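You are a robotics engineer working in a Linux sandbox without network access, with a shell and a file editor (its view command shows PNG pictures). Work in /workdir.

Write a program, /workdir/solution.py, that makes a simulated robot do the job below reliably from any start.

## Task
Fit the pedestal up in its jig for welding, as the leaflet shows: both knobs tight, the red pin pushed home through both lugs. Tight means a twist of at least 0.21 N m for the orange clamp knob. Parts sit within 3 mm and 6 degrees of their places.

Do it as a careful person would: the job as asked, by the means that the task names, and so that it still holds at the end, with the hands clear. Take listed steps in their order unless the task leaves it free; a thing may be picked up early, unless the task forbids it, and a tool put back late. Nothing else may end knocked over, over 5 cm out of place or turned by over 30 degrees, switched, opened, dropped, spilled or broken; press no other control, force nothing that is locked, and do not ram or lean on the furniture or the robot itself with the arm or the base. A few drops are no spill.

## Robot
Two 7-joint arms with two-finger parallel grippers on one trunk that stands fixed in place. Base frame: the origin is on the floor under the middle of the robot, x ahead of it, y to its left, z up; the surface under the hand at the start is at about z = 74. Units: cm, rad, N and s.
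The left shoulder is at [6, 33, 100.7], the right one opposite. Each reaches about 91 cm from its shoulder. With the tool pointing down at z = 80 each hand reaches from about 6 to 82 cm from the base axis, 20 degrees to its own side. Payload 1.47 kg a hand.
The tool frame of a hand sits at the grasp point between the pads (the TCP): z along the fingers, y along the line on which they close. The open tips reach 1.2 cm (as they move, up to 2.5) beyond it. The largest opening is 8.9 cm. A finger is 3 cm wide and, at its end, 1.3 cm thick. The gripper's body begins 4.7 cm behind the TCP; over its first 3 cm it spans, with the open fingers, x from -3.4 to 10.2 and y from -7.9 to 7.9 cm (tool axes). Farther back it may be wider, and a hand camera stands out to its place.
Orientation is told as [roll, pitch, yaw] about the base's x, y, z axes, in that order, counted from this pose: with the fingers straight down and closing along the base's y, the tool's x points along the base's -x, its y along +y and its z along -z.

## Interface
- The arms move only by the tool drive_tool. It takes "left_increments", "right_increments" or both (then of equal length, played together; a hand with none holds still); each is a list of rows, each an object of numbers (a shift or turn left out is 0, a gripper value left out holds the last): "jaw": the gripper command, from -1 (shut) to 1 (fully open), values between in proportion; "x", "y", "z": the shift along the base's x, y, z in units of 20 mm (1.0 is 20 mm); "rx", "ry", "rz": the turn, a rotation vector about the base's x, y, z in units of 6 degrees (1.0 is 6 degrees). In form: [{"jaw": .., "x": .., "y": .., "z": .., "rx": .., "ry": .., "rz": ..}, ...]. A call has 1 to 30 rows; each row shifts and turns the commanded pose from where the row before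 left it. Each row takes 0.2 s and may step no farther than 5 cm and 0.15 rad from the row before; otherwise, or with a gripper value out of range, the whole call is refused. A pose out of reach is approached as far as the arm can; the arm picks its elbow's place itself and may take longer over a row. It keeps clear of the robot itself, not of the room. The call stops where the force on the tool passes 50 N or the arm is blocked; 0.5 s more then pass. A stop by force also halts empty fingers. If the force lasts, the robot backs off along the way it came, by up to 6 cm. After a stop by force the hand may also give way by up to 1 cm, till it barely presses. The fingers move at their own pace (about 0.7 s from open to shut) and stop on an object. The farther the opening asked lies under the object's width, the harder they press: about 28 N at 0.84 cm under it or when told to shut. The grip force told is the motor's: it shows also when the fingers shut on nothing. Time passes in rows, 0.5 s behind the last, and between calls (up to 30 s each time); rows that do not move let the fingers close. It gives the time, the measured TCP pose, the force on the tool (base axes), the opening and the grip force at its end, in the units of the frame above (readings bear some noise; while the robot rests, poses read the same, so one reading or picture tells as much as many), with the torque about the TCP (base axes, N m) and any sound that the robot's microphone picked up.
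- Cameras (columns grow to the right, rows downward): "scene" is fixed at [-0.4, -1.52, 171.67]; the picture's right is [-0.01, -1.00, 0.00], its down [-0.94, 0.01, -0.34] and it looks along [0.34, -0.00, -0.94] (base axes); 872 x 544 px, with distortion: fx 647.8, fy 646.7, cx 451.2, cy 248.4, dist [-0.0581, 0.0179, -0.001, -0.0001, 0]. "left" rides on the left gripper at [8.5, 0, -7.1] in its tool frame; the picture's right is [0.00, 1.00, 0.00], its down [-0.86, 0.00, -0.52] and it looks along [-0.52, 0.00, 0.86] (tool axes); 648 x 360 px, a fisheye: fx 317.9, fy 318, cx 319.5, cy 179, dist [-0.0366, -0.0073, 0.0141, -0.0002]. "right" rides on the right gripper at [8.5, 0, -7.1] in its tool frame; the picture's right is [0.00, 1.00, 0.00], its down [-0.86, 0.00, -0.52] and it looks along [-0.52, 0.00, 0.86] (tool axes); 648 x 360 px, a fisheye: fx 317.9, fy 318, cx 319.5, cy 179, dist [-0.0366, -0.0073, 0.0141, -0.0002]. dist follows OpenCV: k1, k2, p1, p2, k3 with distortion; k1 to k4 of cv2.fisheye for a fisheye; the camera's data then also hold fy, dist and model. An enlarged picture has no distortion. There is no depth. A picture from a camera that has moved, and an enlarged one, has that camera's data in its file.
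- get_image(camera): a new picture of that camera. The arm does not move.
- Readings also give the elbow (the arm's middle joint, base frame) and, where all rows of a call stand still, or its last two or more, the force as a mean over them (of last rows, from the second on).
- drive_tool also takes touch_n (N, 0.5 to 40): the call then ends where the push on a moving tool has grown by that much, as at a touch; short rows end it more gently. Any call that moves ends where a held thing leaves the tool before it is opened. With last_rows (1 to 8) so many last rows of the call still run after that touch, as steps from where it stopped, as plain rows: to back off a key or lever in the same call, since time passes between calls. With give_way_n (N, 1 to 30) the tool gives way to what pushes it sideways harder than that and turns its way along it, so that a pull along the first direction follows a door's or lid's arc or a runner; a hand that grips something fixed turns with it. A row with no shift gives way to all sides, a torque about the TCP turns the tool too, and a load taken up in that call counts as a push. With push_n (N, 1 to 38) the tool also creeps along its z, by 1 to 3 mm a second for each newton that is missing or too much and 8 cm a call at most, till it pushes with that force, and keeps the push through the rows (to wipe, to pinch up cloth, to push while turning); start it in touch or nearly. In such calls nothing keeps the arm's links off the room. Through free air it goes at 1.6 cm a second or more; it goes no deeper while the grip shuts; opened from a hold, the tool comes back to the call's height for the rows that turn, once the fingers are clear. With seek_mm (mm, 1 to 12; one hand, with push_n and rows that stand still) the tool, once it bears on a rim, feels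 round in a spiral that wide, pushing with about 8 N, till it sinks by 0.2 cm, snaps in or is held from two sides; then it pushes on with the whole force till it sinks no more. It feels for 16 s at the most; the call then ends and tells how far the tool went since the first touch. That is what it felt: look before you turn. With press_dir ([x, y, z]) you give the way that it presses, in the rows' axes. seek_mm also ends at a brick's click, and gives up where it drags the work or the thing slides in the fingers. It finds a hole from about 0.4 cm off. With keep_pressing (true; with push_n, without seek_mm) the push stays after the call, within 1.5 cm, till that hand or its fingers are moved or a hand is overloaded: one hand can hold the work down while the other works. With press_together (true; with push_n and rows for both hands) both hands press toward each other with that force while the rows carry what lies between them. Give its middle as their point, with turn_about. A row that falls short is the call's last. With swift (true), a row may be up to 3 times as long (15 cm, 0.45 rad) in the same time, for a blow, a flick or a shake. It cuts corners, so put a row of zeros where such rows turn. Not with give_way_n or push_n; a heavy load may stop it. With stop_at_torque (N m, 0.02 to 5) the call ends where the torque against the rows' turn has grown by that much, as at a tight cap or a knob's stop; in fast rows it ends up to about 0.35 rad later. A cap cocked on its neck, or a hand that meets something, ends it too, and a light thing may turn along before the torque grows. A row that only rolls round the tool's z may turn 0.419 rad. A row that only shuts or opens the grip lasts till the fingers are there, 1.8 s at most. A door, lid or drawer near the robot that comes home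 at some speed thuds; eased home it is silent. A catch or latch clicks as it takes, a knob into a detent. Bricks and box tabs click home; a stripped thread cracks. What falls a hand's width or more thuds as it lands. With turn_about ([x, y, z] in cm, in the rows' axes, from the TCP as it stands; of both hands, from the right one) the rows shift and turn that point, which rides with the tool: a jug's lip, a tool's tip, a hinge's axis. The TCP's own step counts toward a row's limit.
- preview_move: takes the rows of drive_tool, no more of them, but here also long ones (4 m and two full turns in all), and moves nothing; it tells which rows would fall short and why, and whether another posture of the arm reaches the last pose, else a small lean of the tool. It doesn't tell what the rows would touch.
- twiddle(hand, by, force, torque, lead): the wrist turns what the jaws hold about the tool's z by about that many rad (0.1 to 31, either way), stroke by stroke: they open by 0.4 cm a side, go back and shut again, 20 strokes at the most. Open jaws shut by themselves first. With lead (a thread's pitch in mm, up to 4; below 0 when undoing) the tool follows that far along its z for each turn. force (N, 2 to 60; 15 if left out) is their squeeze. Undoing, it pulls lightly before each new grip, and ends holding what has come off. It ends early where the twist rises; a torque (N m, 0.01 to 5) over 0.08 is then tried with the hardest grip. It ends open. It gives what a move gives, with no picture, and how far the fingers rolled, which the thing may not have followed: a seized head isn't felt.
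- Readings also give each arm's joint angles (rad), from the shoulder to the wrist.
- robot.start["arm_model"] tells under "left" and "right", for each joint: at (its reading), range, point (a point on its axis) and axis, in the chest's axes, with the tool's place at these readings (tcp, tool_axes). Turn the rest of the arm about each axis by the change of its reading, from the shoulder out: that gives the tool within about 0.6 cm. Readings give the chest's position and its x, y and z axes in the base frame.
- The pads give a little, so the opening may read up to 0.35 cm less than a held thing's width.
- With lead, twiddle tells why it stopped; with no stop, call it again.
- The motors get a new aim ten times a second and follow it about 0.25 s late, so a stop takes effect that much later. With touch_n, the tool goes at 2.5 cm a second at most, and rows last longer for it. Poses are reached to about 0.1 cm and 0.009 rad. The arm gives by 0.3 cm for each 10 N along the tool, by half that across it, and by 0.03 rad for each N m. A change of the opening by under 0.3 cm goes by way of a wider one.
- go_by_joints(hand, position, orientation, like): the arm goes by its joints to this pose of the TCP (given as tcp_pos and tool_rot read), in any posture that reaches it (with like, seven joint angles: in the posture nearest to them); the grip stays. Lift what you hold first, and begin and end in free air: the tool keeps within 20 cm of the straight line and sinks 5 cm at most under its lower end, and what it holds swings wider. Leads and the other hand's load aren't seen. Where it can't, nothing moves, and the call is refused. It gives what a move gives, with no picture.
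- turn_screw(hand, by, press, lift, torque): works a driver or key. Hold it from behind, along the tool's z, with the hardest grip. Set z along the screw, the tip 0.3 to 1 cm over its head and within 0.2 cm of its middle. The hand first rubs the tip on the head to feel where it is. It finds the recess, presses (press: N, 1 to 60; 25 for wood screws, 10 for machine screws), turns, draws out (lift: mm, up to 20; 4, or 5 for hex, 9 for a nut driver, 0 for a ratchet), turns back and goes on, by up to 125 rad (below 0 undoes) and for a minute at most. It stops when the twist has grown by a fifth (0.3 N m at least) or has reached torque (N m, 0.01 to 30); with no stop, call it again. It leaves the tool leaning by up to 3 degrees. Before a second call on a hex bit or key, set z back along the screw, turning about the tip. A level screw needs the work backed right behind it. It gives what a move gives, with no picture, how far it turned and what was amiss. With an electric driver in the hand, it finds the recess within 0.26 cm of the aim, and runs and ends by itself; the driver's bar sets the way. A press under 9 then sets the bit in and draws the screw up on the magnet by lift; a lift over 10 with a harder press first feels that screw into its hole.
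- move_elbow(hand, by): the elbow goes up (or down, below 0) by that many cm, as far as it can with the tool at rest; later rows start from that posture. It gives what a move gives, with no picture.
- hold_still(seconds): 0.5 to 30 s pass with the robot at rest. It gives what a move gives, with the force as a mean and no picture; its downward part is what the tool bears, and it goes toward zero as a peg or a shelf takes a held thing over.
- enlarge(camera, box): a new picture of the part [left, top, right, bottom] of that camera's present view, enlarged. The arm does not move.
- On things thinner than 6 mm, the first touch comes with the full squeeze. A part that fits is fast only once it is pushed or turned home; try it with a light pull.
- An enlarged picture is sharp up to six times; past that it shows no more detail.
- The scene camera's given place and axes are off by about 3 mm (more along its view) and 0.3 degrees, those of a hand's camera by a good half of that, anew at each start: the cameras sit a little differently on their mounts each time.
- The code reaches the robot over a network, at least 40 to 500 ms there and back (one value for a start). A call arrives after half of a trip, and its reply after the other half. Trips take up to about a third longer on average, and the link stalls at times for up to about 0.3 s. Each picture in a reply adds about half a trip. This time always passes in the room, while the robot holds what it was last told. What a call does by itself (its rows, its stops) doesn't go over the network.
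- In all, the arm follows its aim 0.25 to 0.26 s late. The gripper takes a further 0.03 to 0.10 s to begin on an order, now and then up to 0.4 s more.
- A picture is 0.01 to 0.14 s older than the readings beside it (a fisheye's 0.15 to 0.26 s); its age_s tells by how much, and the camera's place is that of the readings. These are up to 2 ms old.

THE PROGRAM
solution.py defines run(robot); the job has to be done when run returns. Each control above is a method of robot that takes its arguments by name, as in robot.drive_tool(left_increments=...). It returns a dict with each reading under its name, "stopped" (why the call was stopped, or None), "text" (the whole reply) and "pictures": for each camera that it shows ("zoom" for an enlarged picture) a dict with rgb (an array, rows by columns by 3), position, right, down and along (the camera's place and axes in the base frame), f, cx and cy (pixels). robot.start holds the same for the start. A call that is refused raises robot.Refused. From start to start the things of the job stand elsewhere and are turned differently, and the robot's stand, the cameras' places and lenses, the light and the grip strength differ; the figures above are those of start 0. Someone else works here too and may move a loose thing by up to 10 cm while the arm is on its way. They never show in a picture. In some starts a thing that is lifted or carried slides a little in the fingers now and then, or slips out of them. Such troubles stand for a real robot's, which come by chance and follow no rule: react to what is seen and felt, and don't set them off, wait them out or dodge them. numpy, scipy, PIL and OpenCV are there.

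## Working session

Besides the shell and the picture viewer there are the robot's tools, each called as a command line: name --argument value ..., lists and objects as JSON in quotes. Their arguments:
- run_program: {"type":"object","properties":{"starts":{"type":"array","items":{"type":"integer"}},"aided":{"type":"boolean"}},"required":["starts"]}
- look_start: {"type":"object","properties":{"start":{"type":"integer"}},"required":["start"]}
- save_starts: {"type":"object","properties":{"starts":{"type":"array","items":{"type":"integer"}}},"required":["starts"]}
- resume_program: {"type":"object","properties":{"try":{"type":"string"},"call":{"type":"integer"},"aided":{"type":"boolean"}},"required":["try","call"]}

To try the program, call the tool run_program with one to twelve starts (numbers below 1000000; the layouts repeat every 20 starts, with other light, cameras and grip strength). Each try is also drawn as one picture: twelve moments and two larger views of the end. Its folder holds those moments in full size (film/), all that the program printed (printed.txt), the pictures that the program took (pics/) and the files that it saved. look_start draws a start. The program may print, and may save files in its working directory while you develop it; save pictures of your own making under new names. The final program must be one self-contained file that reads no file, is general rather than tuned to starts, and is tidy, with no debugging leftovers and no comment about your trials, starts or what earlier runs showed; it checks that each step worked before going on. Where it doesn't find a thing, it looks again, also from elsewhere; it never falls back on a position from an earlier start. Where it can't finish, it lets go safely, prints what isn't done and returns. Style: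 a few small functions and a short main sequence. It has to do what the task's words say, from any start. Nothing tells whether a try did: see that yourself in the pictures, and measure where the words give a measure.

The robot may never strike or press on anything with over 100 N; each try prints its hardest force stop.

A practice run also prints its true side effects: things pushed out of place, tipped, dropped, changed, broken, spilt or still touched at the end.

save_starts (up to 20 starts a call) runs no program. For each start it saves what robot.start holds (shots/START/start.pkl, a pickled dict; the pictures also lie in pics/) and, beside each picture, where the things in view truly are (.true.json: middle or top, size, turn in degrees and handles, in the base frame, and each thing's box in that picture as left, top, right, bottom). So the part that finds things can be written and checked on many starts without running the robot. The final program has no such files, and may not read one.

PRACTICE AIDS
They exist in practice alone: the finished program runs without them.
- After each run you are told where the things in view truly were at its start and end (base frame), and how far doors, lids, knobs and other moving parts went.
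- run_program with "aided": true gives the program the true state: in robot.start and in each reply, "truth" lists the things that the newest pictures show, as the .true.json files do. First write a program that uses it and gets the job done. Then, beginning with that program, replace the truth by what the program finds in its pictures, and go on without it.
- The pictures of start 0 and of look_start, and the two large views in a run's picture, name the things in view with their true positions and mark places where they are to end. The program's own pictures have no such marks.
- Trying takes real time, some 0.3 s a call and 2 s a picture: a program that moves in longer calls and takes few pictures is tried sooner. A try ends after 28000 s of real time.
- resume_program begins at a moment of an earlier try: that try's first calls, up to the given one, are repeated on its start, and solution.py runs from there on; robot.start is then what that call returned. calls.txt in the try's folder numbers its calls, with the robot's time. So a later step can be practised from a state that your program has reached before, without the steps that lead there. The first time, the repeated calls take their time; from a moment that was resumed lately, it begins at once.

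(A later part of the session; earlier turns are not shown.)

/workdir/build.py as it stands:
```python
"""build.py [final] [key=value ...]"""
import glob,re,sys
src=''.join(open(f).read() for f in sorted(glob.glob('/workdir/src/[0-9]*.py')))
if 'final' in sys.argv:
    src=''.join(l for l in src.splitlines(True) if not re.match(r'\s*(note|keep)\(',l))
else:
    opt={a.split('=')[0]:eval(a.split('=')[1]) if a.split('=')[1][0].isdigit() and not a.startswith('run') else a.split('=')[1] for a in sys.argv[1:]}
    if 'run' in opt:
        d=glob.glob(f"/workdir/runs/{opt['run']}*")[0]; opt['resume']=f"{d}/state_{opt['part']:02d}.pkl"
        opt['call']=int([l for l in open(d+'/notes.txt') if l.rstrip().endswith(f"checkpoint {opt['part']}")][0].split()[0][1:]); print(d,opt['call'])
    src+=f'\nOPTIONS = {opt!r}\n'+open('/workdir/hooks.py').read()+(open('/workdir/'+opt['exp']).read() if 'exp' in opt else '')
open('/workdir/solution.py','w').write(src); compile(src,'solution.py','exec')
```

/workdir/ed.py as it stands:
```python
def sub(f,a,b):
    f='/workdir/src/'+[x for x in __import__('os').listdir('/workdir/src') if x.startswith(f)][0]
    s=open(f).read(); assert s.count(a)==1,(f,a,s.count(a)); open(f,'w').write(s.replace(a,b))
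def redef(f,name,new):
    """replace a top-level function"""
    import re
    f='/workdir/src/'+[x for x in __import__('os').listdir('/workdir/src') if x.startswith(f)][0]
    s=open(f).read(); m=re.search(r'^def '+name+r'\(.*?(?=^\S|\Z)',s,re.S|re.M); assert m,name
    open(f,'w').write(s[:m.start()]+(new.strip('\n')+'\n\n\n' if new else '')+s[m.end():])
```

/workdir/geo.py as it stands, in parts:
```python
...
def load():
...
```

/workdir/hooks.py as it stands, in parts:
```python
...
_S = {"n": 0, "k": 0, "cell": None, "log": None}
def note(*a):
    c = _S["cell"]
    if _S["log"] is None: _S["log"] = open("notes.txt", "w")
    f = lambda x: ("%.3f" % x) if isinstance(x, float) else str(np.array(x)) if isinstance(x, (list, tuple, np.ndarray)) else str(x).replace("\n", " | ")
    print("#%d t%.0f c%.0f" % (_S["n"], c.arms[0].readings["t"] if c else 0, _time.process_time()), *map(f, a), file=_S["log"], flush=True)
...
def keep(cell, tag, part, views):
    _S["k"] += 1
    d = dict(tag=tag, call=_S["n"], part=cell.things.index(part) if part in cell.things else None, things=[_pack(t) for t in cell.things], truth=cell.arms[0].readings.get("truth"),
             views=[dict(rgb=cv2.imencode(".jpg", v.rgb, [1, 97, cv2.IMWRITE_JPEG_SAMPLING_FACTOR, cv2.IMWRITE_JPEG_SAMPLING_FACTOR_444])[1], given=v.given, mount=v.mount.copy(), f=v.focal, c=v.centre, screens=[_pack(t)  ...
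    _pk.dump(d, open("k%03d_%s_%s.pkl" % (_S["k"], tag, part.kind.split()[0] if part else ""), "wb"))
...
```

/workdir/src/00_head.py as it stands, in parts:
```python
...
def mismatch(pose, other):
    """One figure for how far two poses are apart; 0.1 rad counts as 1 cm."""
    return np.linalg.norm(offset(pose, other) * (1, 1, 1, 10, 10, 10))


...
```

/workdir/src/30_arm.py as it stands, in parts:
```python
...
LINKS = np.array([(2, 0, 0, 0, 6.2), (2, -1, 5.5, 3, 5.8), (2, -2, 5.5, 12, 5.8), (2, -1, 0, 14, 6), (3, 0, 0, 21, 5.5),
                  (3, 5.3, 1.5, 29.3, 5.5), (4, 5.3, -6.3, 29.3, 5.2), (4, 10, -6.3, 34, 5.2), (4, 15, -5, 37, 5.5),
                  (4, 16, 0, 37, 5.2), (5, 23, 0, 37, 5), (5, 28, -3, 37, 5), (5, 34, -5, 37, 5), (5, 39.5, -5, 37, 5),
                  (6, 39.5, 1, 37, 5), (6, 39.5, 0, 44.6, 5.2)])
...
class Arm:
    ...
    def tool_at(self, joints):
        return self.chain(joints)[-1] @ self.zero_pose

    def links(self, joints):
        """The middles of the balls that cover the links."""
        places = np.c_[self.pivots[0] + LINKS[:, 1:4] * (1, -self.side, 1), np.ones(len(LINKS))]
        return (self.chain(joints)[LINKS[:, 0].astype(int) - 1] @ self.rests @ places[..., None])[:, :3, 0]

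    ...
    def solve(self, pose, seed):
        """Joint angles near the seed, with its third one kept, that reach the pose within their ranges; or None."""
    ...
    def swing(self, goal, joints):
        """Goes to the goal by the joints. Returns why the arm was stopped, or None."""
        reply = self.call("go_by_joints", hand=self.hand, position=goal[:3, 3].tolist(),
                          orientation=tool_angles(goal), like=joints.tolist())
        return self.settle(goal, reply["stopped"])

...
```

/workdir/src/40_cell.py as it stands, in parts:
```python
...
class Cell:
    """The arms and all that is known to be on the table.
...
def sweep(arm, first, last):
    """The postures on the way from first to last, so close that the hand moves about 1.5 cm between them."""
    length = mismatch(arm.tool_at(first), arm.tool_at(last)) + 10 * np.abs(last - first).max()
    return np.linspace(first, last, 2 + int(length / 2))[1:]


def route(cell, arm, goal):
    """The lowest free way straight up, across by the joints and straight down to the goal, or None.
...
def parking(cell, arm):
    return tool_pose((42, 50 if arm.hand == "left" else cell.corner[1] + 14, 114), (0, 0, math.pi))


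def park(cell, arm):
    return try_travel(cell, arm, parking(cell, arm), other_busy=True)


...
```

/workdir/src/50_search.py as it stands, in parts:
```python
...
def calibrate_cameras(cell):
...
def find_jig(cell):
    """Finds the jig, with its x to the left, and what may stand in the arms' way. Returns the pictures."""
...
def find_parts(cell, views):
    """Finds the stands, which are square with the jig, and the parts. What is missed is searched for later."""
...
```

run_program --starts '[135,5,0,165,8,155]'

```text
start 135: the program ran to its end; ended at 11 s after 4 calls; force stops 0; side effects: none; picture: runs/041_start135/film.png
truly, at the start (base frame, cm): long foot plate middle [27.6, 17.1, 75.2], turned -91.0 degrees; short top plate middle [24.3, -0.6, 74.3], turned -91.0 degrees; long web middle [52.5, 18.0, 77.5], turned -90.0 degrees; cross rib middle [52.5, -3.5, 76.9], turned -90.0 degrees; eye lug middle [52.5, -14.0, 76.8], turned -90.0 degrees; long web middle [52.5, 6.0, 77.5], turned -90.0 degrees; cross rib middle [52.5, -8.5, 76.9], turned -90.0 degrees; eye lug middle [52.5, -19.0, 76.8], turned -90.0 degrees; red gauge pin middle [40.4, -27.0, 76.4], turned 0.0 degrees; orange clamp knob middle [27.4, -23.8, 75.6], turned -83.0 degrees; orange clamp knob middle [43.8, -6.7, 75.6], turned -165.0 degrees; pedestal leaflet middle [70.4, -13.8, 87.3], turned -90.0 degrees; blue plug middle [39.3, 45.1, 74.8], turned 0.0 degrees; red plug middle [34.9, 45.7, 74.8], turned 0.0 degrees; yellow plug middle [43.7, 47.1, 74.8], turned 0.0 degrees; white plug middle [30.5, 44.8, 74.8], turned 0.0 degrees
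truly, at the end (base frame, cm): long foot plate middle [27.6, 17.1, 75.2], turned -91.0 degrees; short top plate middle [24.3, -0.6, 74.3], turned -91.0 degrees; long web middle [52.5, 18.0, 77.5], turned -90.0 degrees; cross rib middle [52.5, -3.5, 76.9], turned -90.0 degrees; eye lug middle [52.5, -14.0, 76.8], turned -90.0 degrees; long web middle [52.5, 6.0, 77.5], turned -90.0 degrees; cross rib middle [52.5, -8.5, 76.9], turned -90.0 degrees; eye lug middle [52.5, -19.0, 76.8], turned -90.0 degrees; red gauge pin middle [40.4, -27.0, 76.4], turned 0.0 degrees; orange clamp knob middle [27.4, -23.8, 75.6], turned -83.0 degrees; orange clamp knob middle [43.8, -6.7, 75.6], turned -165.0 degrees; yellow plug middle [43.7, 47.1, 74.8], turned 0.0 degrees; blue plug middle [39.3, 45.1, 74.8], turned 0.0 degrees; red plug middle [34.9, 45.7, 74.8], turned 0.0 degrees; white plug middle [30.5, 44.8, 74.8], turned 0.0 degrees; green plug middle [26.1, 47.7, 74.8], turned 0.0 degrees
left [ 0.956 -0.199 -0.45   2.047 -0.091  1.276 -2.602] [7.29, 35.57, 130.11]
  -> [ 0.956 -0.199 -0.45   2.047 -0.091  1.276 -2.602] [7.29, 35.57, 130.11] None 8.8 1.1 t: 1.1|left_tcp_pos: [44.11, 13.96, 103.09]|left_tool_rot: [0.0, 0.0, 0.0]|left_force: [0.1, -0.2, 0.3]|left_ft_torque: [0.01, -0.01, -0.02]|left_widt False
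  parked [-0.407 -0.244 -0.03   1.799 -0.005  1.585 -0.429] False
right [ 1.089 -0.178 -0.88   2.033 -0.145  1.225 -2.875] [8.79, -36.5, 130.22]
  -> [ 1.089 -0.178 -0.88   2.033 -0.145  1.225 -2.875] [8.79, -36.5, 130.22] None -47.8 5.9 t: 5.9|left_tcp_pos: [41.96, 49.95, 114.01]|left_tool_rot: [0.0, 0.002, -3.138]|left_force: [0.2, 0.2, -0.7]|left_ft_torque: [-0.01, 0.01, -0.02]|left False
  parked [ 0.033 -0.367 -0.026  1.908 -0.007  1.6    0.01 ] False

start 5: the program ran to its end; ended at 10 s after 4 calls; force stops 0; side effects: none; picture: runs/041_start5/film.png
truly, at the start (base frame, cm): long foot plate middle [51.3, 17.1, 75.5], turned -138.0 degrees; short top plate middle [38.1, -8.3, 75.2], turned 21.0 degrees; long web middle [62.5, 8.0, 77.5], turned -90.0 degrees; cross rib middle [62.5, -13.5, 76.9], turned -90.0 degrees; eye lug middle [62.5, -24.0, 76.8], turned -90.0 degrees; long web middle [62.5, -4.0, 77.5], turned -90.0 degrees; cross rib middle [62.5, -18.5, 76.9], turned -90.0 degrees; eye lug middle [62.5, -29.0, 76.8], turned -90.0 degrees; red gauge pin middle [50.4, -37.0, 76.4], turned 0.0 degrees; orange clamp knob middle [42.7, -30.2, 75.6], turned -110.0 degrees; orange clamp knob middle [59.1, -38.6, 75.6], turned 24.0 degrees; pedestal leaflet middle [83.2, -16.4, 87.3], turned -89.0 degrees; blue plug middle [49.3, 35.2, 74.8], turned 0.0 degrees; red plug middle [44.9, 35.8, 74.8], turned 0.0 degrees; white plug middle [40.5, 34.9, 74.8], turned 0.0 degrees; yellow plug middle [53.7, 37.2, 74.8], turned 0.0 degrees
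truly, at the end (base frame, cm): long foot plate middle [51.3, 17.1, 75.5], turned -138.0 degrees; short top plate middle [38.1, -8.3, 75.2], turned 21.0 degrees; long web middle [62.5, 8.0, 77.5], turned -90.0 degrees; cross rib middle [62.5, -13.5, 76.9], turned -90.0 degrees; eye lug middle [62.5, -24.0, 76.8], turned -90.0 degrees; long web middle [62.5, -4.0, 77.5], turned -90.0 degrees; cross rib middle [62.5, -18.5, 76.9], turned -90.0 degrees; eye lug middle [62.5, -29.0, 76.8], turned -90.0 degrees; red gauge pin middle [50.4, -37.0, 76.4], turned 0.0 degrees; orange clamp knob middle [42.7, -30.2, 75.6], turned -110.0 degrees; orange clamp knob middle [59.1, -38.6, 75.6], turned 24.0 degrees; green plug middle [36.1, 37.8, 74.8], turned 0.0 degrees; red plug middle [44.9, 35.8, 74.8], turned 0.0 degrees; white plug middle [40.5, 34.9, 74.8], turned 0.0 degrees; blue plug middle [49.3, 35.2, 74.8], turned 0.0 degrees; yellow plug middle [53.7, 37.2, 74.8], turned 0.0 degrees
left [ 0.115  0.279  0.538  1.637 -0.148  1.265 -2.461] [18.23, 29.09, 127.73]
  -> [ 0.115  0.279  0.538  1.637 -0.148  1.265 -2.461] [18.23, 29.09, 127.73] None -2.1 0.9 t: 0.9|left_tcp_pos: [51.83, 2.99, 99.93]|left_tool_rot: [0.0, 0.0, 0.0]|left_force: [-1.2, 0.2, 0.0]|left_ft_torque: [0.04, -0.02, 0.01]|left_width:  False
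  parked [-0.4   -0.246 -0.037  1.801 -0.007  1.583 -0.429] False
right [ 0.967 -0.607 -0.524  2.107 -0.29   1.576 -2.62 ] [0.7, -45.13, 127.41]
  -> [ 0.38  -0.503 -0.126  2.119 -0.061  1.524 -2.869] [-2.76, -37.16, 128.8] None -48.4 5.4 t: 5.4|left_tcp_pos: [42.0, 49.99, 113.99]|left_tool_rot: [0.0, 0.003, -3.138]|left_force: [-1.2, -0.2, 0.5]|left_ft_torque: [-0.05, -0.01, 0.0]|left_ False
  parked [-0.012 -0.367  0.009  1.908  0.005  1.6    0.   ] False

start 0: the program ran to its end; ended at 10 s after 4 calls; force stops 0; side effects: none; picture: runs/041_start0/film.png
truly, at the start (base frame, cm): long foot plate middle [26.6, 17.5, 75.0], turned 113.0 degrees; short top plate middle [41.4, 25.8, 75.7], turned -94.0 degrees; long web middle [52.5, 18.0, 77.5], turned -90.0 degrees; cross rib middle [52.5, -3.5, 76.9], turned -90.0 degrees; eye lug middle [52.5, -14.0, 76.8], turned -90.0 degrees; long web middle [52.5, 6.0, 77.5], turned -90.0 degrees; cross rib middle [52.5, -8.5, 76.9], turned -90.0 degrees; eye lug middle [52.5, -19.0, 76.8], turned -90.0 degrees; red gauge pin middle [40.4, -27.0, 76.4], turned 0.0 degrees; orange clamp knob middle [43.2, -35.6, 75.6], turned -47.0 degrees; orange clamp knob middle [61.3, -19.9, 75.6], turned 80.0 degrees; pedestal leaflet middle [68.6, 5.1, 87.3], turned -91.0 degrees; blue plug middle [39.3, 45.2, 74.8], turned 0.0 degrees; red plug middle [34.9, 45.8, 74.8], turned 0.0 degrees; yellow plug middle [43.7, 47.2, 74.8], turned 0.0 degrees; white plug middle [30.5, 44.9, 74.8], turned 0.0 degrees
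truly, at the end (base frame, cm): long foot plate middle [26.6, 17.5, 75.0], turned 113.0 degrees; short top plate middle [41.4, 25.8, 75.7], turned -94.0 degrees; long web middle [52.5, 18.0, 77.5], turned -90.0 degrees; cross rib middle [52.5, -3.5, 76.9], turned -90.0 degrees; eye lug middle [52.5, -14.0, 76.8], turned -90.0 degrees; long web middle [52.5, 6.0, 77.5], turned -90.0 degrees; cross rib middle [52.5, -8.5, 76.9], turned -90.0 degrees; eye lug middle [52.5, -19.0, 76.8], turned -90.0 degrees; red gauge pin middle [40.4, -27.0, 76.4], turned 0.0 degrees; orange clamp knob middle [43.2, -35.6, 75.6], turned -47.0 degrees; orange clamp knob middle [61.3, -19.9, 75.6], turned 80.0 degrees; yellow plug middle [43.7, 47.2, 74.8], turned 0.0 degrees; blue plug middle [39.3, 45.2, 74.8], turned 0.0 degrees; red plug middle [34.9, 45.8, 74.8], turned 0.0 degrees; white plug middle [30.5, 44.9, 74.8], turned 0.0 degrees; green plug middle [26.1, 47.8, 74.8], turned 0.0 degrees
left [ 0.812 -0.154 -0.311  2.073 -0.051  1.215 -2.62 ] [7.63, 33.6, 130.36]
  -> [ 0.812 -0.154 -0.311  2.073 -0.051  1.215 -2.62 ] [7.63, 33.6, 130.36] None 7.8 1.0 t: 1.0|left_tcp_pos: [44.44, 12.99, 101.07]|left_tool_rot: [0.0, 0.0, 0.0]|left_force: [0.1, 0.4, 0.7]|left_ft_torque: [0.01, 0.02, -0.01]|left_width: False
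  parked [-0.407 -0.236 -0.03   1.791 -0.007  1.592 -0.435] False
right [-1.766 -0.497  1.475  1.878  0.51   1.344  2.712] [13.88, -20.83, 126.73]
  -> [-1.719 -0.232  1.569  1.899  0.244  1.251  2.911] [12.37, -27.08, 128.96] None -43.0 5.8 t: 5.8|left_tcp_pos: [42.05, 50.05, 113.97]|left_tool_rot: [0.001, -0.005, 3.14]|left_force: [0.7, -0.4, 0.2]|left_ft_torque: [0.02, -0.01, 0.05]|left False
  parked [-0.026 -0.365  0.017  1.906  0.01   1.604 -0.01 ] False

start 165: the program ran to its end; ended at 10 s after 4 calls; force stops 0; side effects: none; picture: runs/041_start165/film.png
truly, at the start (base frame, cm): long foot plate middle [51.3, 17.1, 75.5], turned -138.0 degrees; short top plate middle [38.1, -8.3, 75.2], turned 21.0 degrees; long web middle [62.5, 8.0, 77.5], turned -90.0 degrees; cross rib middle [62.5, -13.5, 76.9], turned -90.0 degrees; eye lug middle [62.5, -24.0, 76.8], turned -90.0 degrees; long web middle [62.5, -4.0, 77.5], turned -90.0 degrees; cross rib middle [62.5, -18.5, 76.9], turned -90.0 degrees; eye lug middle [62.5, -29.0, 76.8], turned -90.0 degrees; red gauge pin middle [50.4, -37.0, 76.4], turned 0.0 degrees; orange clamp knob middle [42.7, -30.2, 75.6], turned -110.0 degrees; orange clamp knob middle [59.1, -38.6, 75.6], turned 24.0 degrees; white plug middle [40.5, 34.9, 74.8], turned 0.0 degrees; blue plug middle [49.3, 35.2, 74.8], turned 0.0 degrees; red plug middle [44.9, 35.8, 74.8], turned 0.0 degrees; yellow plug middle [53.7, 37.2, 74.8], turned 0.0 degrees; green plug middle [36.1, 37.8, 74.8], turned 0.0 degrees
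truly, at the end (base frame, cm): long foot plate middle [51.3, 17.1, 75.5], turned -138.0 degrees; short top plate middle [38.1, -8.3, 75.2], turned 21.0 degrees; long web middle [62.5, 8.0, 77.5], turned -90.0 degrees; cross rib middle [62.5, -13.5, 76.9], turned -90.0 degrees; eye lug middle [62.5, -24.0, 76.8], turned -90.0 degrees; long web middle [62.5, -4.0, 77.5], turned -90.0 degrees; cross rib middle [62.5, -18.5, 76.9], turned -90.0 degrees; eye lug middle [62.5, -29.0, 76.8], turned -90.0 degrees; red gauge pin middle [50.4, -37.0, 76.4], turned 0.0 degrees; orange clamp knob middle [42.7, -30.2, 75.6], turned -110.0 degrees; orange clamp knob middle [59.1, -38.6, 75.6], turned 24.0 degrees; green plug middle [36.1, 37.8, 74.8], turned 0.0 degrees; red plug middle [44.9, 35.8, 74.8], turned 0.0 degrees; white plug middle [40.5, 34.9, 74.8], turned 0.0 degrees; blue plug middle [49.3, 35.2, 74.8], turned 0.0 degrees; yellow plug middle [53.7, 37.2, 74.8], turned 0.0 degrees
left [ 0.487 -0.04   0.072  1.916  0.003  1.265 -2.585] [9.21, 30.97, 130.2]
  -> [ 0.487 -0.042  0.072  1.916  0.003  1.265 -2.585] [9.21, 30.97, 130.2] None 3.0 1.0 t: 1.0|left_tcp_pos: [45.55, 8.26, 102.61]|left_tool_rot: [0.0, 0.0, 0.0]|left_force: [0.1, -1.1, -0.5]|left_ft_torque: [-0.02, 0.05, 0.0]|left_width: False
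  parked [-0.405 -0.241 -0.031  1.794 -0.003  1.59  -0.436] False
right [-1.178 -0.389  0.778  2.072  0.276  1.363  2.642] [6.67, -24.62, 128.9]
  -> [-1.    -0.335  0.641  2.075  0.202  1.344  2.707] [5.53, -26.45, 130.0] None -49.4 5.9 t: 5.9|left_tcp_pos: [41.99, 50.01, 114.01]|left_tool_rot: [0.004, -0.002, 3.138]|left_force: [-1.1, -0.5, 0.3]|left_ft_torque: [0.01, -0.02, 0.01]|le False
  parked [-0.017 -0.368  0.012  1.911  0.002  1.597 -0.003] False

start 8: the program ran to its end; ended at 9 s after 4 calls; force stops 0; side effects: none; picture: runs/041_start8/film.png
truly, at the start (base frame, cm): long foot plate middle [25.3, 0.6, 74.3], turned 99.0 degrees; short top plate middle [44.9, 24.2, 75.3], turned -143.0 degrees; long web middle [52.5, 18.0, 77.5], turned -90.0 degrees; cross rib middle [52.5, -3.5, 76.9], turned -90.0 degrees; eye lug middle [52.5, -14.0, 76.8], turned -90.0 degrees; long web middle [52.5, 6.0, 77.5], turned -90.0 degrees; cross rib middle [52.5, -8.5, 76.9], turned -90.0 degrees; eye lug middle [52.5, -19.0, 76.8], turned -90.0 degrees; red gauge pin middle [40.4, -27.0, 76.4], turned 0.0 degrees; orange clamp knob middle [36.4, -38.4, 75.6], turned -111.0 degrees; orange clamp knob middle [29.8, -30.0, 75.6], turned 156.0 degrees; pedestal leaflet middle [71.9, -3.6, 87.3], turned -89.0 degrees
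truly, at the end (base frame, cm): long foot plate middle [25.3, 0.6, 74.3], turned 99.0 degrees; short top plate middle [44.9, 24.2, 75.3], turned -143.0 degrees; long web middle [52.5, 18.0, 77.5], turned -90.0 degrees; cross rib middle [52.5, -3.5, 76.9], turned -90.0 degrees; eye lug middle [52.5, -14.0, 76.8], turned -90.0 degrees; long web middle [52.5, 6.0, 77.5], turned -90.0 degrees; cross rib middle [52.5, -8.5, 76.9], turned -90.0 degrees; eye lug middle [52.5, -19.0, 76.8], turned -90.0 degrees; red gauge pin middle [40.4, -27.0, 76.4], turned 0.0 degrees; orange clamp knob middle [36.4, -38.4, 75.6], turned -111.0 degrees; orange clamp knob middle [29.8, -30.0, 75.6], turned 156.0 degrees; yellow plug middle [43.7, 47.1, 74.8], turned 0.0 degrees; blue plug middle [39.3, 45.1, 74.8], turned 0.0 degrees; red plug middle [34.9, 45.7, 74.8], turned 0.0 degrees; white plug middle [30.5, 44.8, 74.8], turned 0.0 degrees; green plug middle [26.1, 47.7, 74.8], turned 0.0 degrees
left [ 0.653 -0.208  0.021  1.929  0.005  1.421 -2.47 ] [5.23, 33.36, 130.53]
  -> [ 0.653 -0.208  0.021  1.929  0.005  1.421 -2.47 ] [5.23, 33.36, 130.53] None 1.7 1.0 t: 1.0|left_tcp_pos: [38.57, 6.87, 108.29]|left_tool_rot: [0.0, 0.0, 0.0]|left_force: [0.6, 0.3, -0.3]|left_ft_torque: [0.01, -0.02, 0.0]|left_width:  False
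  parked [-0.415 -0.243 -0.023  1.798 -0.003  1.585 -0.435] False
right [ 0.302 -0.658  0.079  2.456  0.049  1.344 -2.789] [-7.36, -36.73, 126.76]
  -> [ 0.302 -0.658  0.079  2.456  0.049  1.342 -2.789] [-7.36, -36.73, 126.76] None -47.8 5.2 t: 5.2|left_tcp_pos: [42.05, 49.98, 114.02]|left_tool_rot: [0.0, 0.002, -3.141]|left_force: [0.2, -0.1, -0.1]|left_ft_torque: [0.01, -0.04, -0.03]|lef False
  parked [-0.003 -0.368  0.     1.911  0.005  1.597 -0.007] False

start 155: the program ran to its end; ended at 9 s after 4 calls; force stops 0; side effects: none; picture: runs/041_start155/film.png
truly, at the start (base frame, cm): long foot plate middle [27.6, 17.1, 75.2], turned -91.0 degrees; short top plate middle [24.3, -0.6, 74.3], turned -91.0 degrees; long web middle [52.5, 18.0, 77.5], turned -90.0 degrees; cross rib middle [52.5, -3.5, 76.9], turned -90.0 degrees; eye lug middle [52.5, -14.0, 76.8], turned -90.0 degrees; long web middle [52.5, 6.0, 77.5], turned -90.0 degrees; cross rib middle [52.5, -8.5, 76.9], turned -90.0 degrees; eye lug middle [52.5, -19.0, 76.8], turned -90.0 degrees; red gauge pin middle [40.4, -27.0, 76.4], turned 0.0 degrees; orange clamp knob middle [27.4, -23.8, 75.6], turned -83.0 degrees; orange clamp knob middle [43.8, -6.7, 75.6], turned -165.0 degrees; pedestal leaflet middle [70.4, -13.8, 87.3], turned -90.0 degrees; blue plug middle [39.3, 45.1, 74.8], turned 0.0 degrees; red plug middle [34.9, 45.7, 74.8], turned 0.0 degrees; yellow plug middle [43.7, 47.1, 74.8], turned 0.0 degrees; white plug middle [30.5, 44.8, 74.8], turned 0.0 degrees
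truly, at the end (base frame, cm): long foot plate middle [27.6, 17.1, 75.2], turned -91.0 degrees; short top plate middle [24.3, -0.6, 74.3], turned -91.0 degrees; long web middle [52.5, 18.0, 77.5], turned -90.0 degrees; cross rib middle [52.5, -3.5, 76.9], turned -90.0 degrees; eye lug middle [52.5, -14.0, 76.8], turned -90.0 degrees; long web middle [52.5, 6.0, 77.5], turned -90.0 degrees; cross rib middle [52.5, -8.5, 76.9], turned -90.0 degrees; eye lug middle [52.5, -19.0, 76.8], turned -90.0 degrees; red gauge pin middle [40.4, -27.0, 76.4], turned 0.0 degrees; orange clamp knob middle [27.4, -23.8, 75.6], turned -83.0 degrees; orange clamp knob middle [43.8, -6.7, 75.6], turned -165.0 degrees; yellow plug middle [43.7, 47.1, 74.8], turned 0.0 degrees; blue plug middle [39.3, 45.1, 74.8], turned 0.0 degrees; red plug middle [34.9, 45.7, 74.8], turned 0.0 degrees; white plug middle [30.5, 44.8, 74.8], turned 0.0 degrees; green plug middle [26.1, 47.7, 74.8], turned 0.0 degrees
left [ 1.173 -0.251 -0.649  2.063 -0.159  1.285 -2.557] [7.61, 37.16, 130.15]
  -> [ 1.173 -0.251 -0.649  2.063 -0.159  1.285 -2.557] [7.61, 37.16, 130.15] None 9.5 0.9 t: 0.9|left_tcp_pos: [43.88, 14.72, 103.11]|left_tool_rot: [0.0, 0.0, -0.002]|left_force: [0.9, -1.2, 0.3]|left_ft_torque: [0.02, 0.01, 0.01]|left_wid False
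  parked [-0.433 -0.243 -0.007  1.798 -0.002  1.585 -0.436] False
right [ 0.559 -0.365 -0.188  2.145 -0.068  1.354 -2.744] [1.79, -36.85, 129.82]
  -> [ 0.559 -0.363 -0.188  2.145 -0.068  1.354 -2.744] [1.79, -36.85, 129.82] None -47.8 5.1 t: 5.1|left_tcp_pos: [41.99, 49.97, 113.97]|left_tool_rot: [0.0, 0.0, -3.14]|left_force: [-0.5, -0.3, 0.6]|left_ft_torque: [-0.01, -0.02, 0.01]|left_w False
  parked [-0.03  -0.367  0.023  1.908  0.007  1.6   -0.007] False
```

```bash
cd /workdir && cat > /tmp/e.py <<'E'
from ed import *
redef('50','survey','''def unfold(cell):
    """Parks both arms. An elbow that stands out to the side, where there may be a wall, is turned in first."""
    for arm in cell.arms[::-1]:
        swivel = arm.joints[2]
        joints = arm.solve(arm.pose, arm.joints + swivel * np.array([1, 0, -1, 0, 0, 0, 0]))
        if joints is not None and arm.side * swivel * arm.joints[1] < -0.03:
            arm.swing(arm.pose, joints)
        park(cell, arm)


def survey(cell, tries=3):
    try:
        unfold(cell)
        views = find_jig(cell)
        calibrate_cameras(cell)
        find_parts(cell, views)
        keep(cell, "found", None, views)
    except Trouble:
        note("SETBACK in survey", __import__("sys").exc_info()[1])
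        if tries == 1:
            raise
        survey(cell, tries - 1)
''')
E
PYTHONPATH=. python3 /tmp/e.py; tail -28 src/50_search.py; cat > t45.py <<'E'
from off import *
class R: pass
for s in sorted(int(d.split('/')[1]) for d in glob.glob('shots/*/start.pkl')):
  for k in (0,1):
    r=R(); r.start=pickle.load(open(f'shots/{s}/start.pkl','rb')); c=Cell(r); arm=c.arms[k]
    ext=lambda j:(arm.side*arm.links(j)[:,1]+LINKS[:,4]).max()
    m=ext(arm.joints); swivel=arm.joints[2]; j0=arm.joints
    joints = arm.solve(arm.pose, arm.joints + swivel * np.array([1, 0, -1, 0, 0, 0, 0]))
    ms=[]; do=joints is not None and arm.side * swivel * arm.joints[1] < -0.03
    if do:
        ms+=[ext(j) for j in np.linspace(j0,joints,20)]; dev=max(mismatch(arm.tool_at(j),arm.pose) for j in np.linspace(j0,joints,20))
        arm.readings[arm.hand+'_joint angles']=joints
    w=route(c,arm,parking(c,arm))
    if not w: print(s,k,'no route'); continue
    ms+=[ext(j) for j in sweep(arm,arm.solve(w[0],arm.joints),w[2])]
    if do or (k==0 and max(ms)>max(m,44.6)): print(s,arm.hand,j0.round(2),do and joints.round(2),round(m,1),'->',round(max(ms),1),do and round(dev,1))
E
python3 t45.py; cat hooks.py | cut -c1-220
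```

```text
        foot = np.r_[transform(pin.pose, -3.2 * Z)[:2], TABLE_Z]
        cell.add(Thing("pin rest", frame(foot) @ turn(Z, math.atan2(*-pin.pose[1::-1, 2]))))


def unfold(cell):
    """Parks both arms. An elbow that stands out to the side, where there may be a wall, is turned in first."""
    for arm in cell.arms[::-1]:
        swivel = arm.joints[2]
        joints = arm.solve(arm.pose, arm.joints + swivel * np.array([1, 0, -1, 0, 0, 0, 0]))
        if joints is not None and arm.side * swivel * arm.joints[1] < -0.03:
            arm.swing(arm.pose, joints)
        park(cell, arm)


def survey(cell, tries=3):
    try:
        unfold(cell)
        views = find_jig(cell)
        calibrate_cameras(cell)
        find_parts(cell, views)
        keep(cell, "found", None, views)
    except Trouble:
        note("SETBACK in survey", __import__("sys").exc_info()[1])
        if tries == 1:
            raise
        survey(cell, tries - 1)


5 right [ 0.97 -0.61 -0.52  2.11 -0.29  1.58 -2.62] [ 0.21 -0.5   0.    2.12 -0.    1.52 -2.93] 55.6 -> 55.6 1.1
135 right [ 1.09 -0.18 -0.88  2.03 -0.14  1.23 -2.88] [ 0.15 -0.11  0.    2.04  0.    1.21 -2.99] 47.8 -> 47.8 0.9
155 right [ 0.56 -0.36 -0.19  2.14 -0.07  1.35 -2.74] [ 0.33 -0.36  0.    2.15  0.    1.35 -2.81] 47.8 -> 47.8 0.1
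195 right [ 0.55 -0.35 -0.18  2.17 -0.06  1.32 -2.74] [ 0.34 -0.35  0.    2.17  0.    1.32 -2.8 ] 47.6 -> 47.6 0.1
208 right [ 0.35 -0.39 -0.16  2.07 -0.06  1.46 -2.94] [ 0.15 -0.39  0.    2.07 -0.    1.46 -2.99] 47.3 -> 47.3 0.1
215 right [ 0.49 -0.39 -0.15  2.14 -0.06  1.4  -2.78] [ 0.31 -0.39  0.    2.14 -0.    1.39 -2.83] 47.8 -> 47.8 0.0

# ======== development hooks (not part of the final program)
import pickle as _pk, time as _time, os as _os
np.set_printoptions(precision=3, suppress=True, linewidth=200)
_S = {"n": 0, "k": 0, "cell": None, "log": None}
def note(*a):
    c = _S["cell"]
    if _S["log"] is None: _S["log"] = open("notes.txt", "w")
    f = lambda x: ("%.3f" % x) if isinstance(x, float) else str(np.array(x)) if isinstance(x, (list, tuple, np.ndarray)) else str(x).replace("\n", " | ")
    print("#%d t%.0f c%.0f" % (_S["n"], c.arms[0].readings["t"] if c else 0, _time.process_time()), *map(f, a), file=_S["log"], flush=True)
def _pack(t):
    return dict(kind=t.kind, pose=t.pose.copy(), place=t.place, box=None if t.kind in SHAPES else [(p.low, p.high) for p in t.shape.prisms])
def keep(cell, tag, part, views):
    _S["k"] += 1
    d = dict(tag=tag, call=_S["n"], part=cell.things.index(part) if part in cell.things else None, things=[_pack(t) for t in cell.things], truth=cell.arms[0].readings.get("truth"),
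             views=[dict(rgb=cv2.imencode(".jpg", v.rgb, [1, 97, cv2.IMWRITE_JPEG_SAMPLING_FACTOR, cv2.IMWRITE_JPEG_SAMPLING_FACTOR_444])[1], given=v.given, mount=v.mount.copy(), f=v.focal, c=v.centre, screens=[_pack(t) 
    _pk.dump(d, open("k%03d_%s_%s.pkl" % (_S["k"], tag, part.kind.split()[0] if part else ""), "wb"))
def checkpoint(cell, index):
    _pk.dump(dict(things=[_pack(t) for t in cell.things], mounts=[a.mount for a in cell.arms], start=_S["start"], index=index, corner=cell.corner), open("state_%02d.pkl" % index, "wb")); note("checkpoint", index)
class _Counting:
    def __init__(s, robot): s.r = robot; s.start = robot.start; s.Refused = robot.Refused
    def __getattr__(s, name):
        def call(**k):
            r = getattr(s.r, name)(**k); _S["n"] += 1; return r
        return call
_init = Cell.__init__
def _cell_init(self, robot):
    _init(self, robot); _S["cell"] = self
Cell.__init__ = _cell_init
_run = run
def run(robot):
    import traceback
    robot = _Counting(robot)
    try:
        count = [0]
        if OPTIONS.get("resume"):
            st = _pk.load(open(OPTIONS["resume"], "rb")); now = robot.start; robot.start = st["start"]; _S["start"] = st["start"]; _S["n"] = OPTIONS["call"]; count[0] = st["index"]
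            def _resumed(cell):
                cell.arms[0].readings.update({k: v for k, v in now.items() if k != "pictures"}); cell.corner = st.get("corner", np.array([20., -58]))
                for a, m in zip(cell.arms, st["mounts"]): a.mount[:] = m; a.aim = a.pose
                for d in st["things"]:
                    t = Thing(d["kind"], d["pose"], d["box"] and Shape(*[block(*b) for b in d["box"]])); cell.things.append(t)
                    if d["place"] is not None: t.place = min((p for k, p in PLACES if k == t.kind), key=lambda p: mismatch(p, d["place"]))
                    if t.kind == "jig": cell.jig = t
            globals()["survey"] = _resumed
        else:
            _S["start"] = {k: v for k, v in robot.start.items() if k != "truth"}
        del PLACES[OPTIONS.get("until", 99):]; globals()["MAX_TRIES"] = OPTIONS.get("tries", MAX_TRIES)
        _fit_part = fit_part
        def _fp(cell, *a):
            checkpoint(cell, count[0]); count[0] += 1
            return _fit_part(cell, *a)
        globals()["fit_part"] = _fp
        _run(robot); note("END")
    except Exception:
        note("EXC", traceback.format_exc()[-900:]); print(traceback.format_exc()[-300:])
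```

```bash
cd /workdir && cat > /tmp/e.py <<'E'
from ed import *
redef('50','unfold','''def unfold(cell):
    """Parks both arms. A right elbow that stands out to the side, where there may be a wall, is turned in first."""
    right, left = cell.arms
    park(cell, left)
    _, lean, swivel = right.joints[:3]
    joints = right.solve(right.pose, right.joints + swivel * np.array([1, 0, -1, 0, 0, 0, 0]))
    if joints is not None and lean * swivel > 0.03:
        right.swing(right.pose, joints)
    park(cell, right)
''')
E
PYTHONPATH=. python3 /tmp/e.py
python3 - <<'E'
s=open('/workdir/hooks.py').read()
s=s.replace('''r = getattr(s.r, name)(**k); _S["n"] += 1; return r''','''r = getattr(s.r, name)(**k); _S["n"] += 1
            if "leant" in r.get("text", ""): note("SETBACK-LEANT", name, [l for l in r["text"].splitlines() if "leant" in l][0])
            return r''')
open('/workdir/hooks.py','w').write(s)
E
python3 build.py && tail -32 src/50_search.py; cat s.sh; grep -h "refused" runs/039_start122/notes.txt | cut -c1-500 | head -2; grep -c refused runs/03[69]*/notes.txt | tr '\n' ' '
```

```text
        find(cell, charts, kind, resting(kind, headings=[0] if kind == "knob" else None))
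    pin = find(cell, charts, "pin", resting("pin", LYING, level=TABLE_Z + 1.2))
    if pin and pin.middle()[2] > TABLE_Z + 1.55:
        foot = np.r_[transform(pin.pose, -3.2 * Z)[:2], TABLE_Z]
        cell.add(Thing("pin rest", frame(foot) @ turn(Z, math.atan2(*-pin.pose[1::-1, 2]))))


def unfold(cell):
    """Parks both arms. A right elbow that stands out to the side, where there may be a wall, is turned in first."""
    right, left = cell.arms
    park(cell, left)
    _, lean, swivel = right.joints[:3]
    joints = right.solve(right.pose, right.joints + swivel * np.array([1, 0, -1, 0, 0, 0, 0]))
    if joints is not None and lean * swivel > 0.03:
        right.swing(right.pose, joints)
    park(cell, right)


def survey(cell, tries=3):
    try:
        unfold(cell)
        views = find_jig(cell)
        calibrate_cameras(cell)
        find_parts(cell, views)
        keep(cell, "found", None, views)
    except Trouble:
        note("SETBACK in survey", __import__("sys").exc_info()[1])
        if tries == 1:
            raise
        survey(cell, tries - 1)


#!/bin/bash
# s.sh RUN : setbacks and oddities
for f in /workdir/runs/$1*/notes.txt; do echo "== $(basename $(dirname $f))"; grep -E "SETBACK|EXC|dragged|meeting|sought|refused|pressed" $f | sed -E 's/  */ /g; s/\[ /[/g; s/ c[0-9]+//' | cut -c1-${2:-100}; done
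#105 t262 c178 refused right [ 20.123 -30.424 103.696] [-0.781 -1.534  0.     2.774  0.474  1.871  1.71 ] [-0.274 -0.312 -0.017  1.864 -0.007  1.59  -0.29 ] it found no way there; nothing moved
#111 t272 c180 refused right [ 20.123 -30.424 103.696] [-0.781 -1.534  0.     2.774  0.474  1.871  1.71 ] [-0.681 -1.141  0.009  2.684  0.452  1.663  1.44 ] it found no way there; nothing moved
runs/036_start120/notes.txt:0 runs/036_start121/notes.txt:0 runs/036_start123/notes.txt:0 runs/036_start125/notes.txt:0 runs/036_start127/notes.txt:0 runs/036_start128/notes.txt:0 runs/036_start129/notes.txt:0 runs/036_start133/notes.txt:0 runs/039_start122/notes.txt:4 runs/039_start124/notes.txt:0 runs/039_start126/notes.txt:0 runs/039_start130/notes.txt:0 runs/039_start131/notes.txt:0 runs/039_start132/notes.txt:0 runs/039_start134/notes.txt:0 runs/039_start135/notes.txt:0 
```

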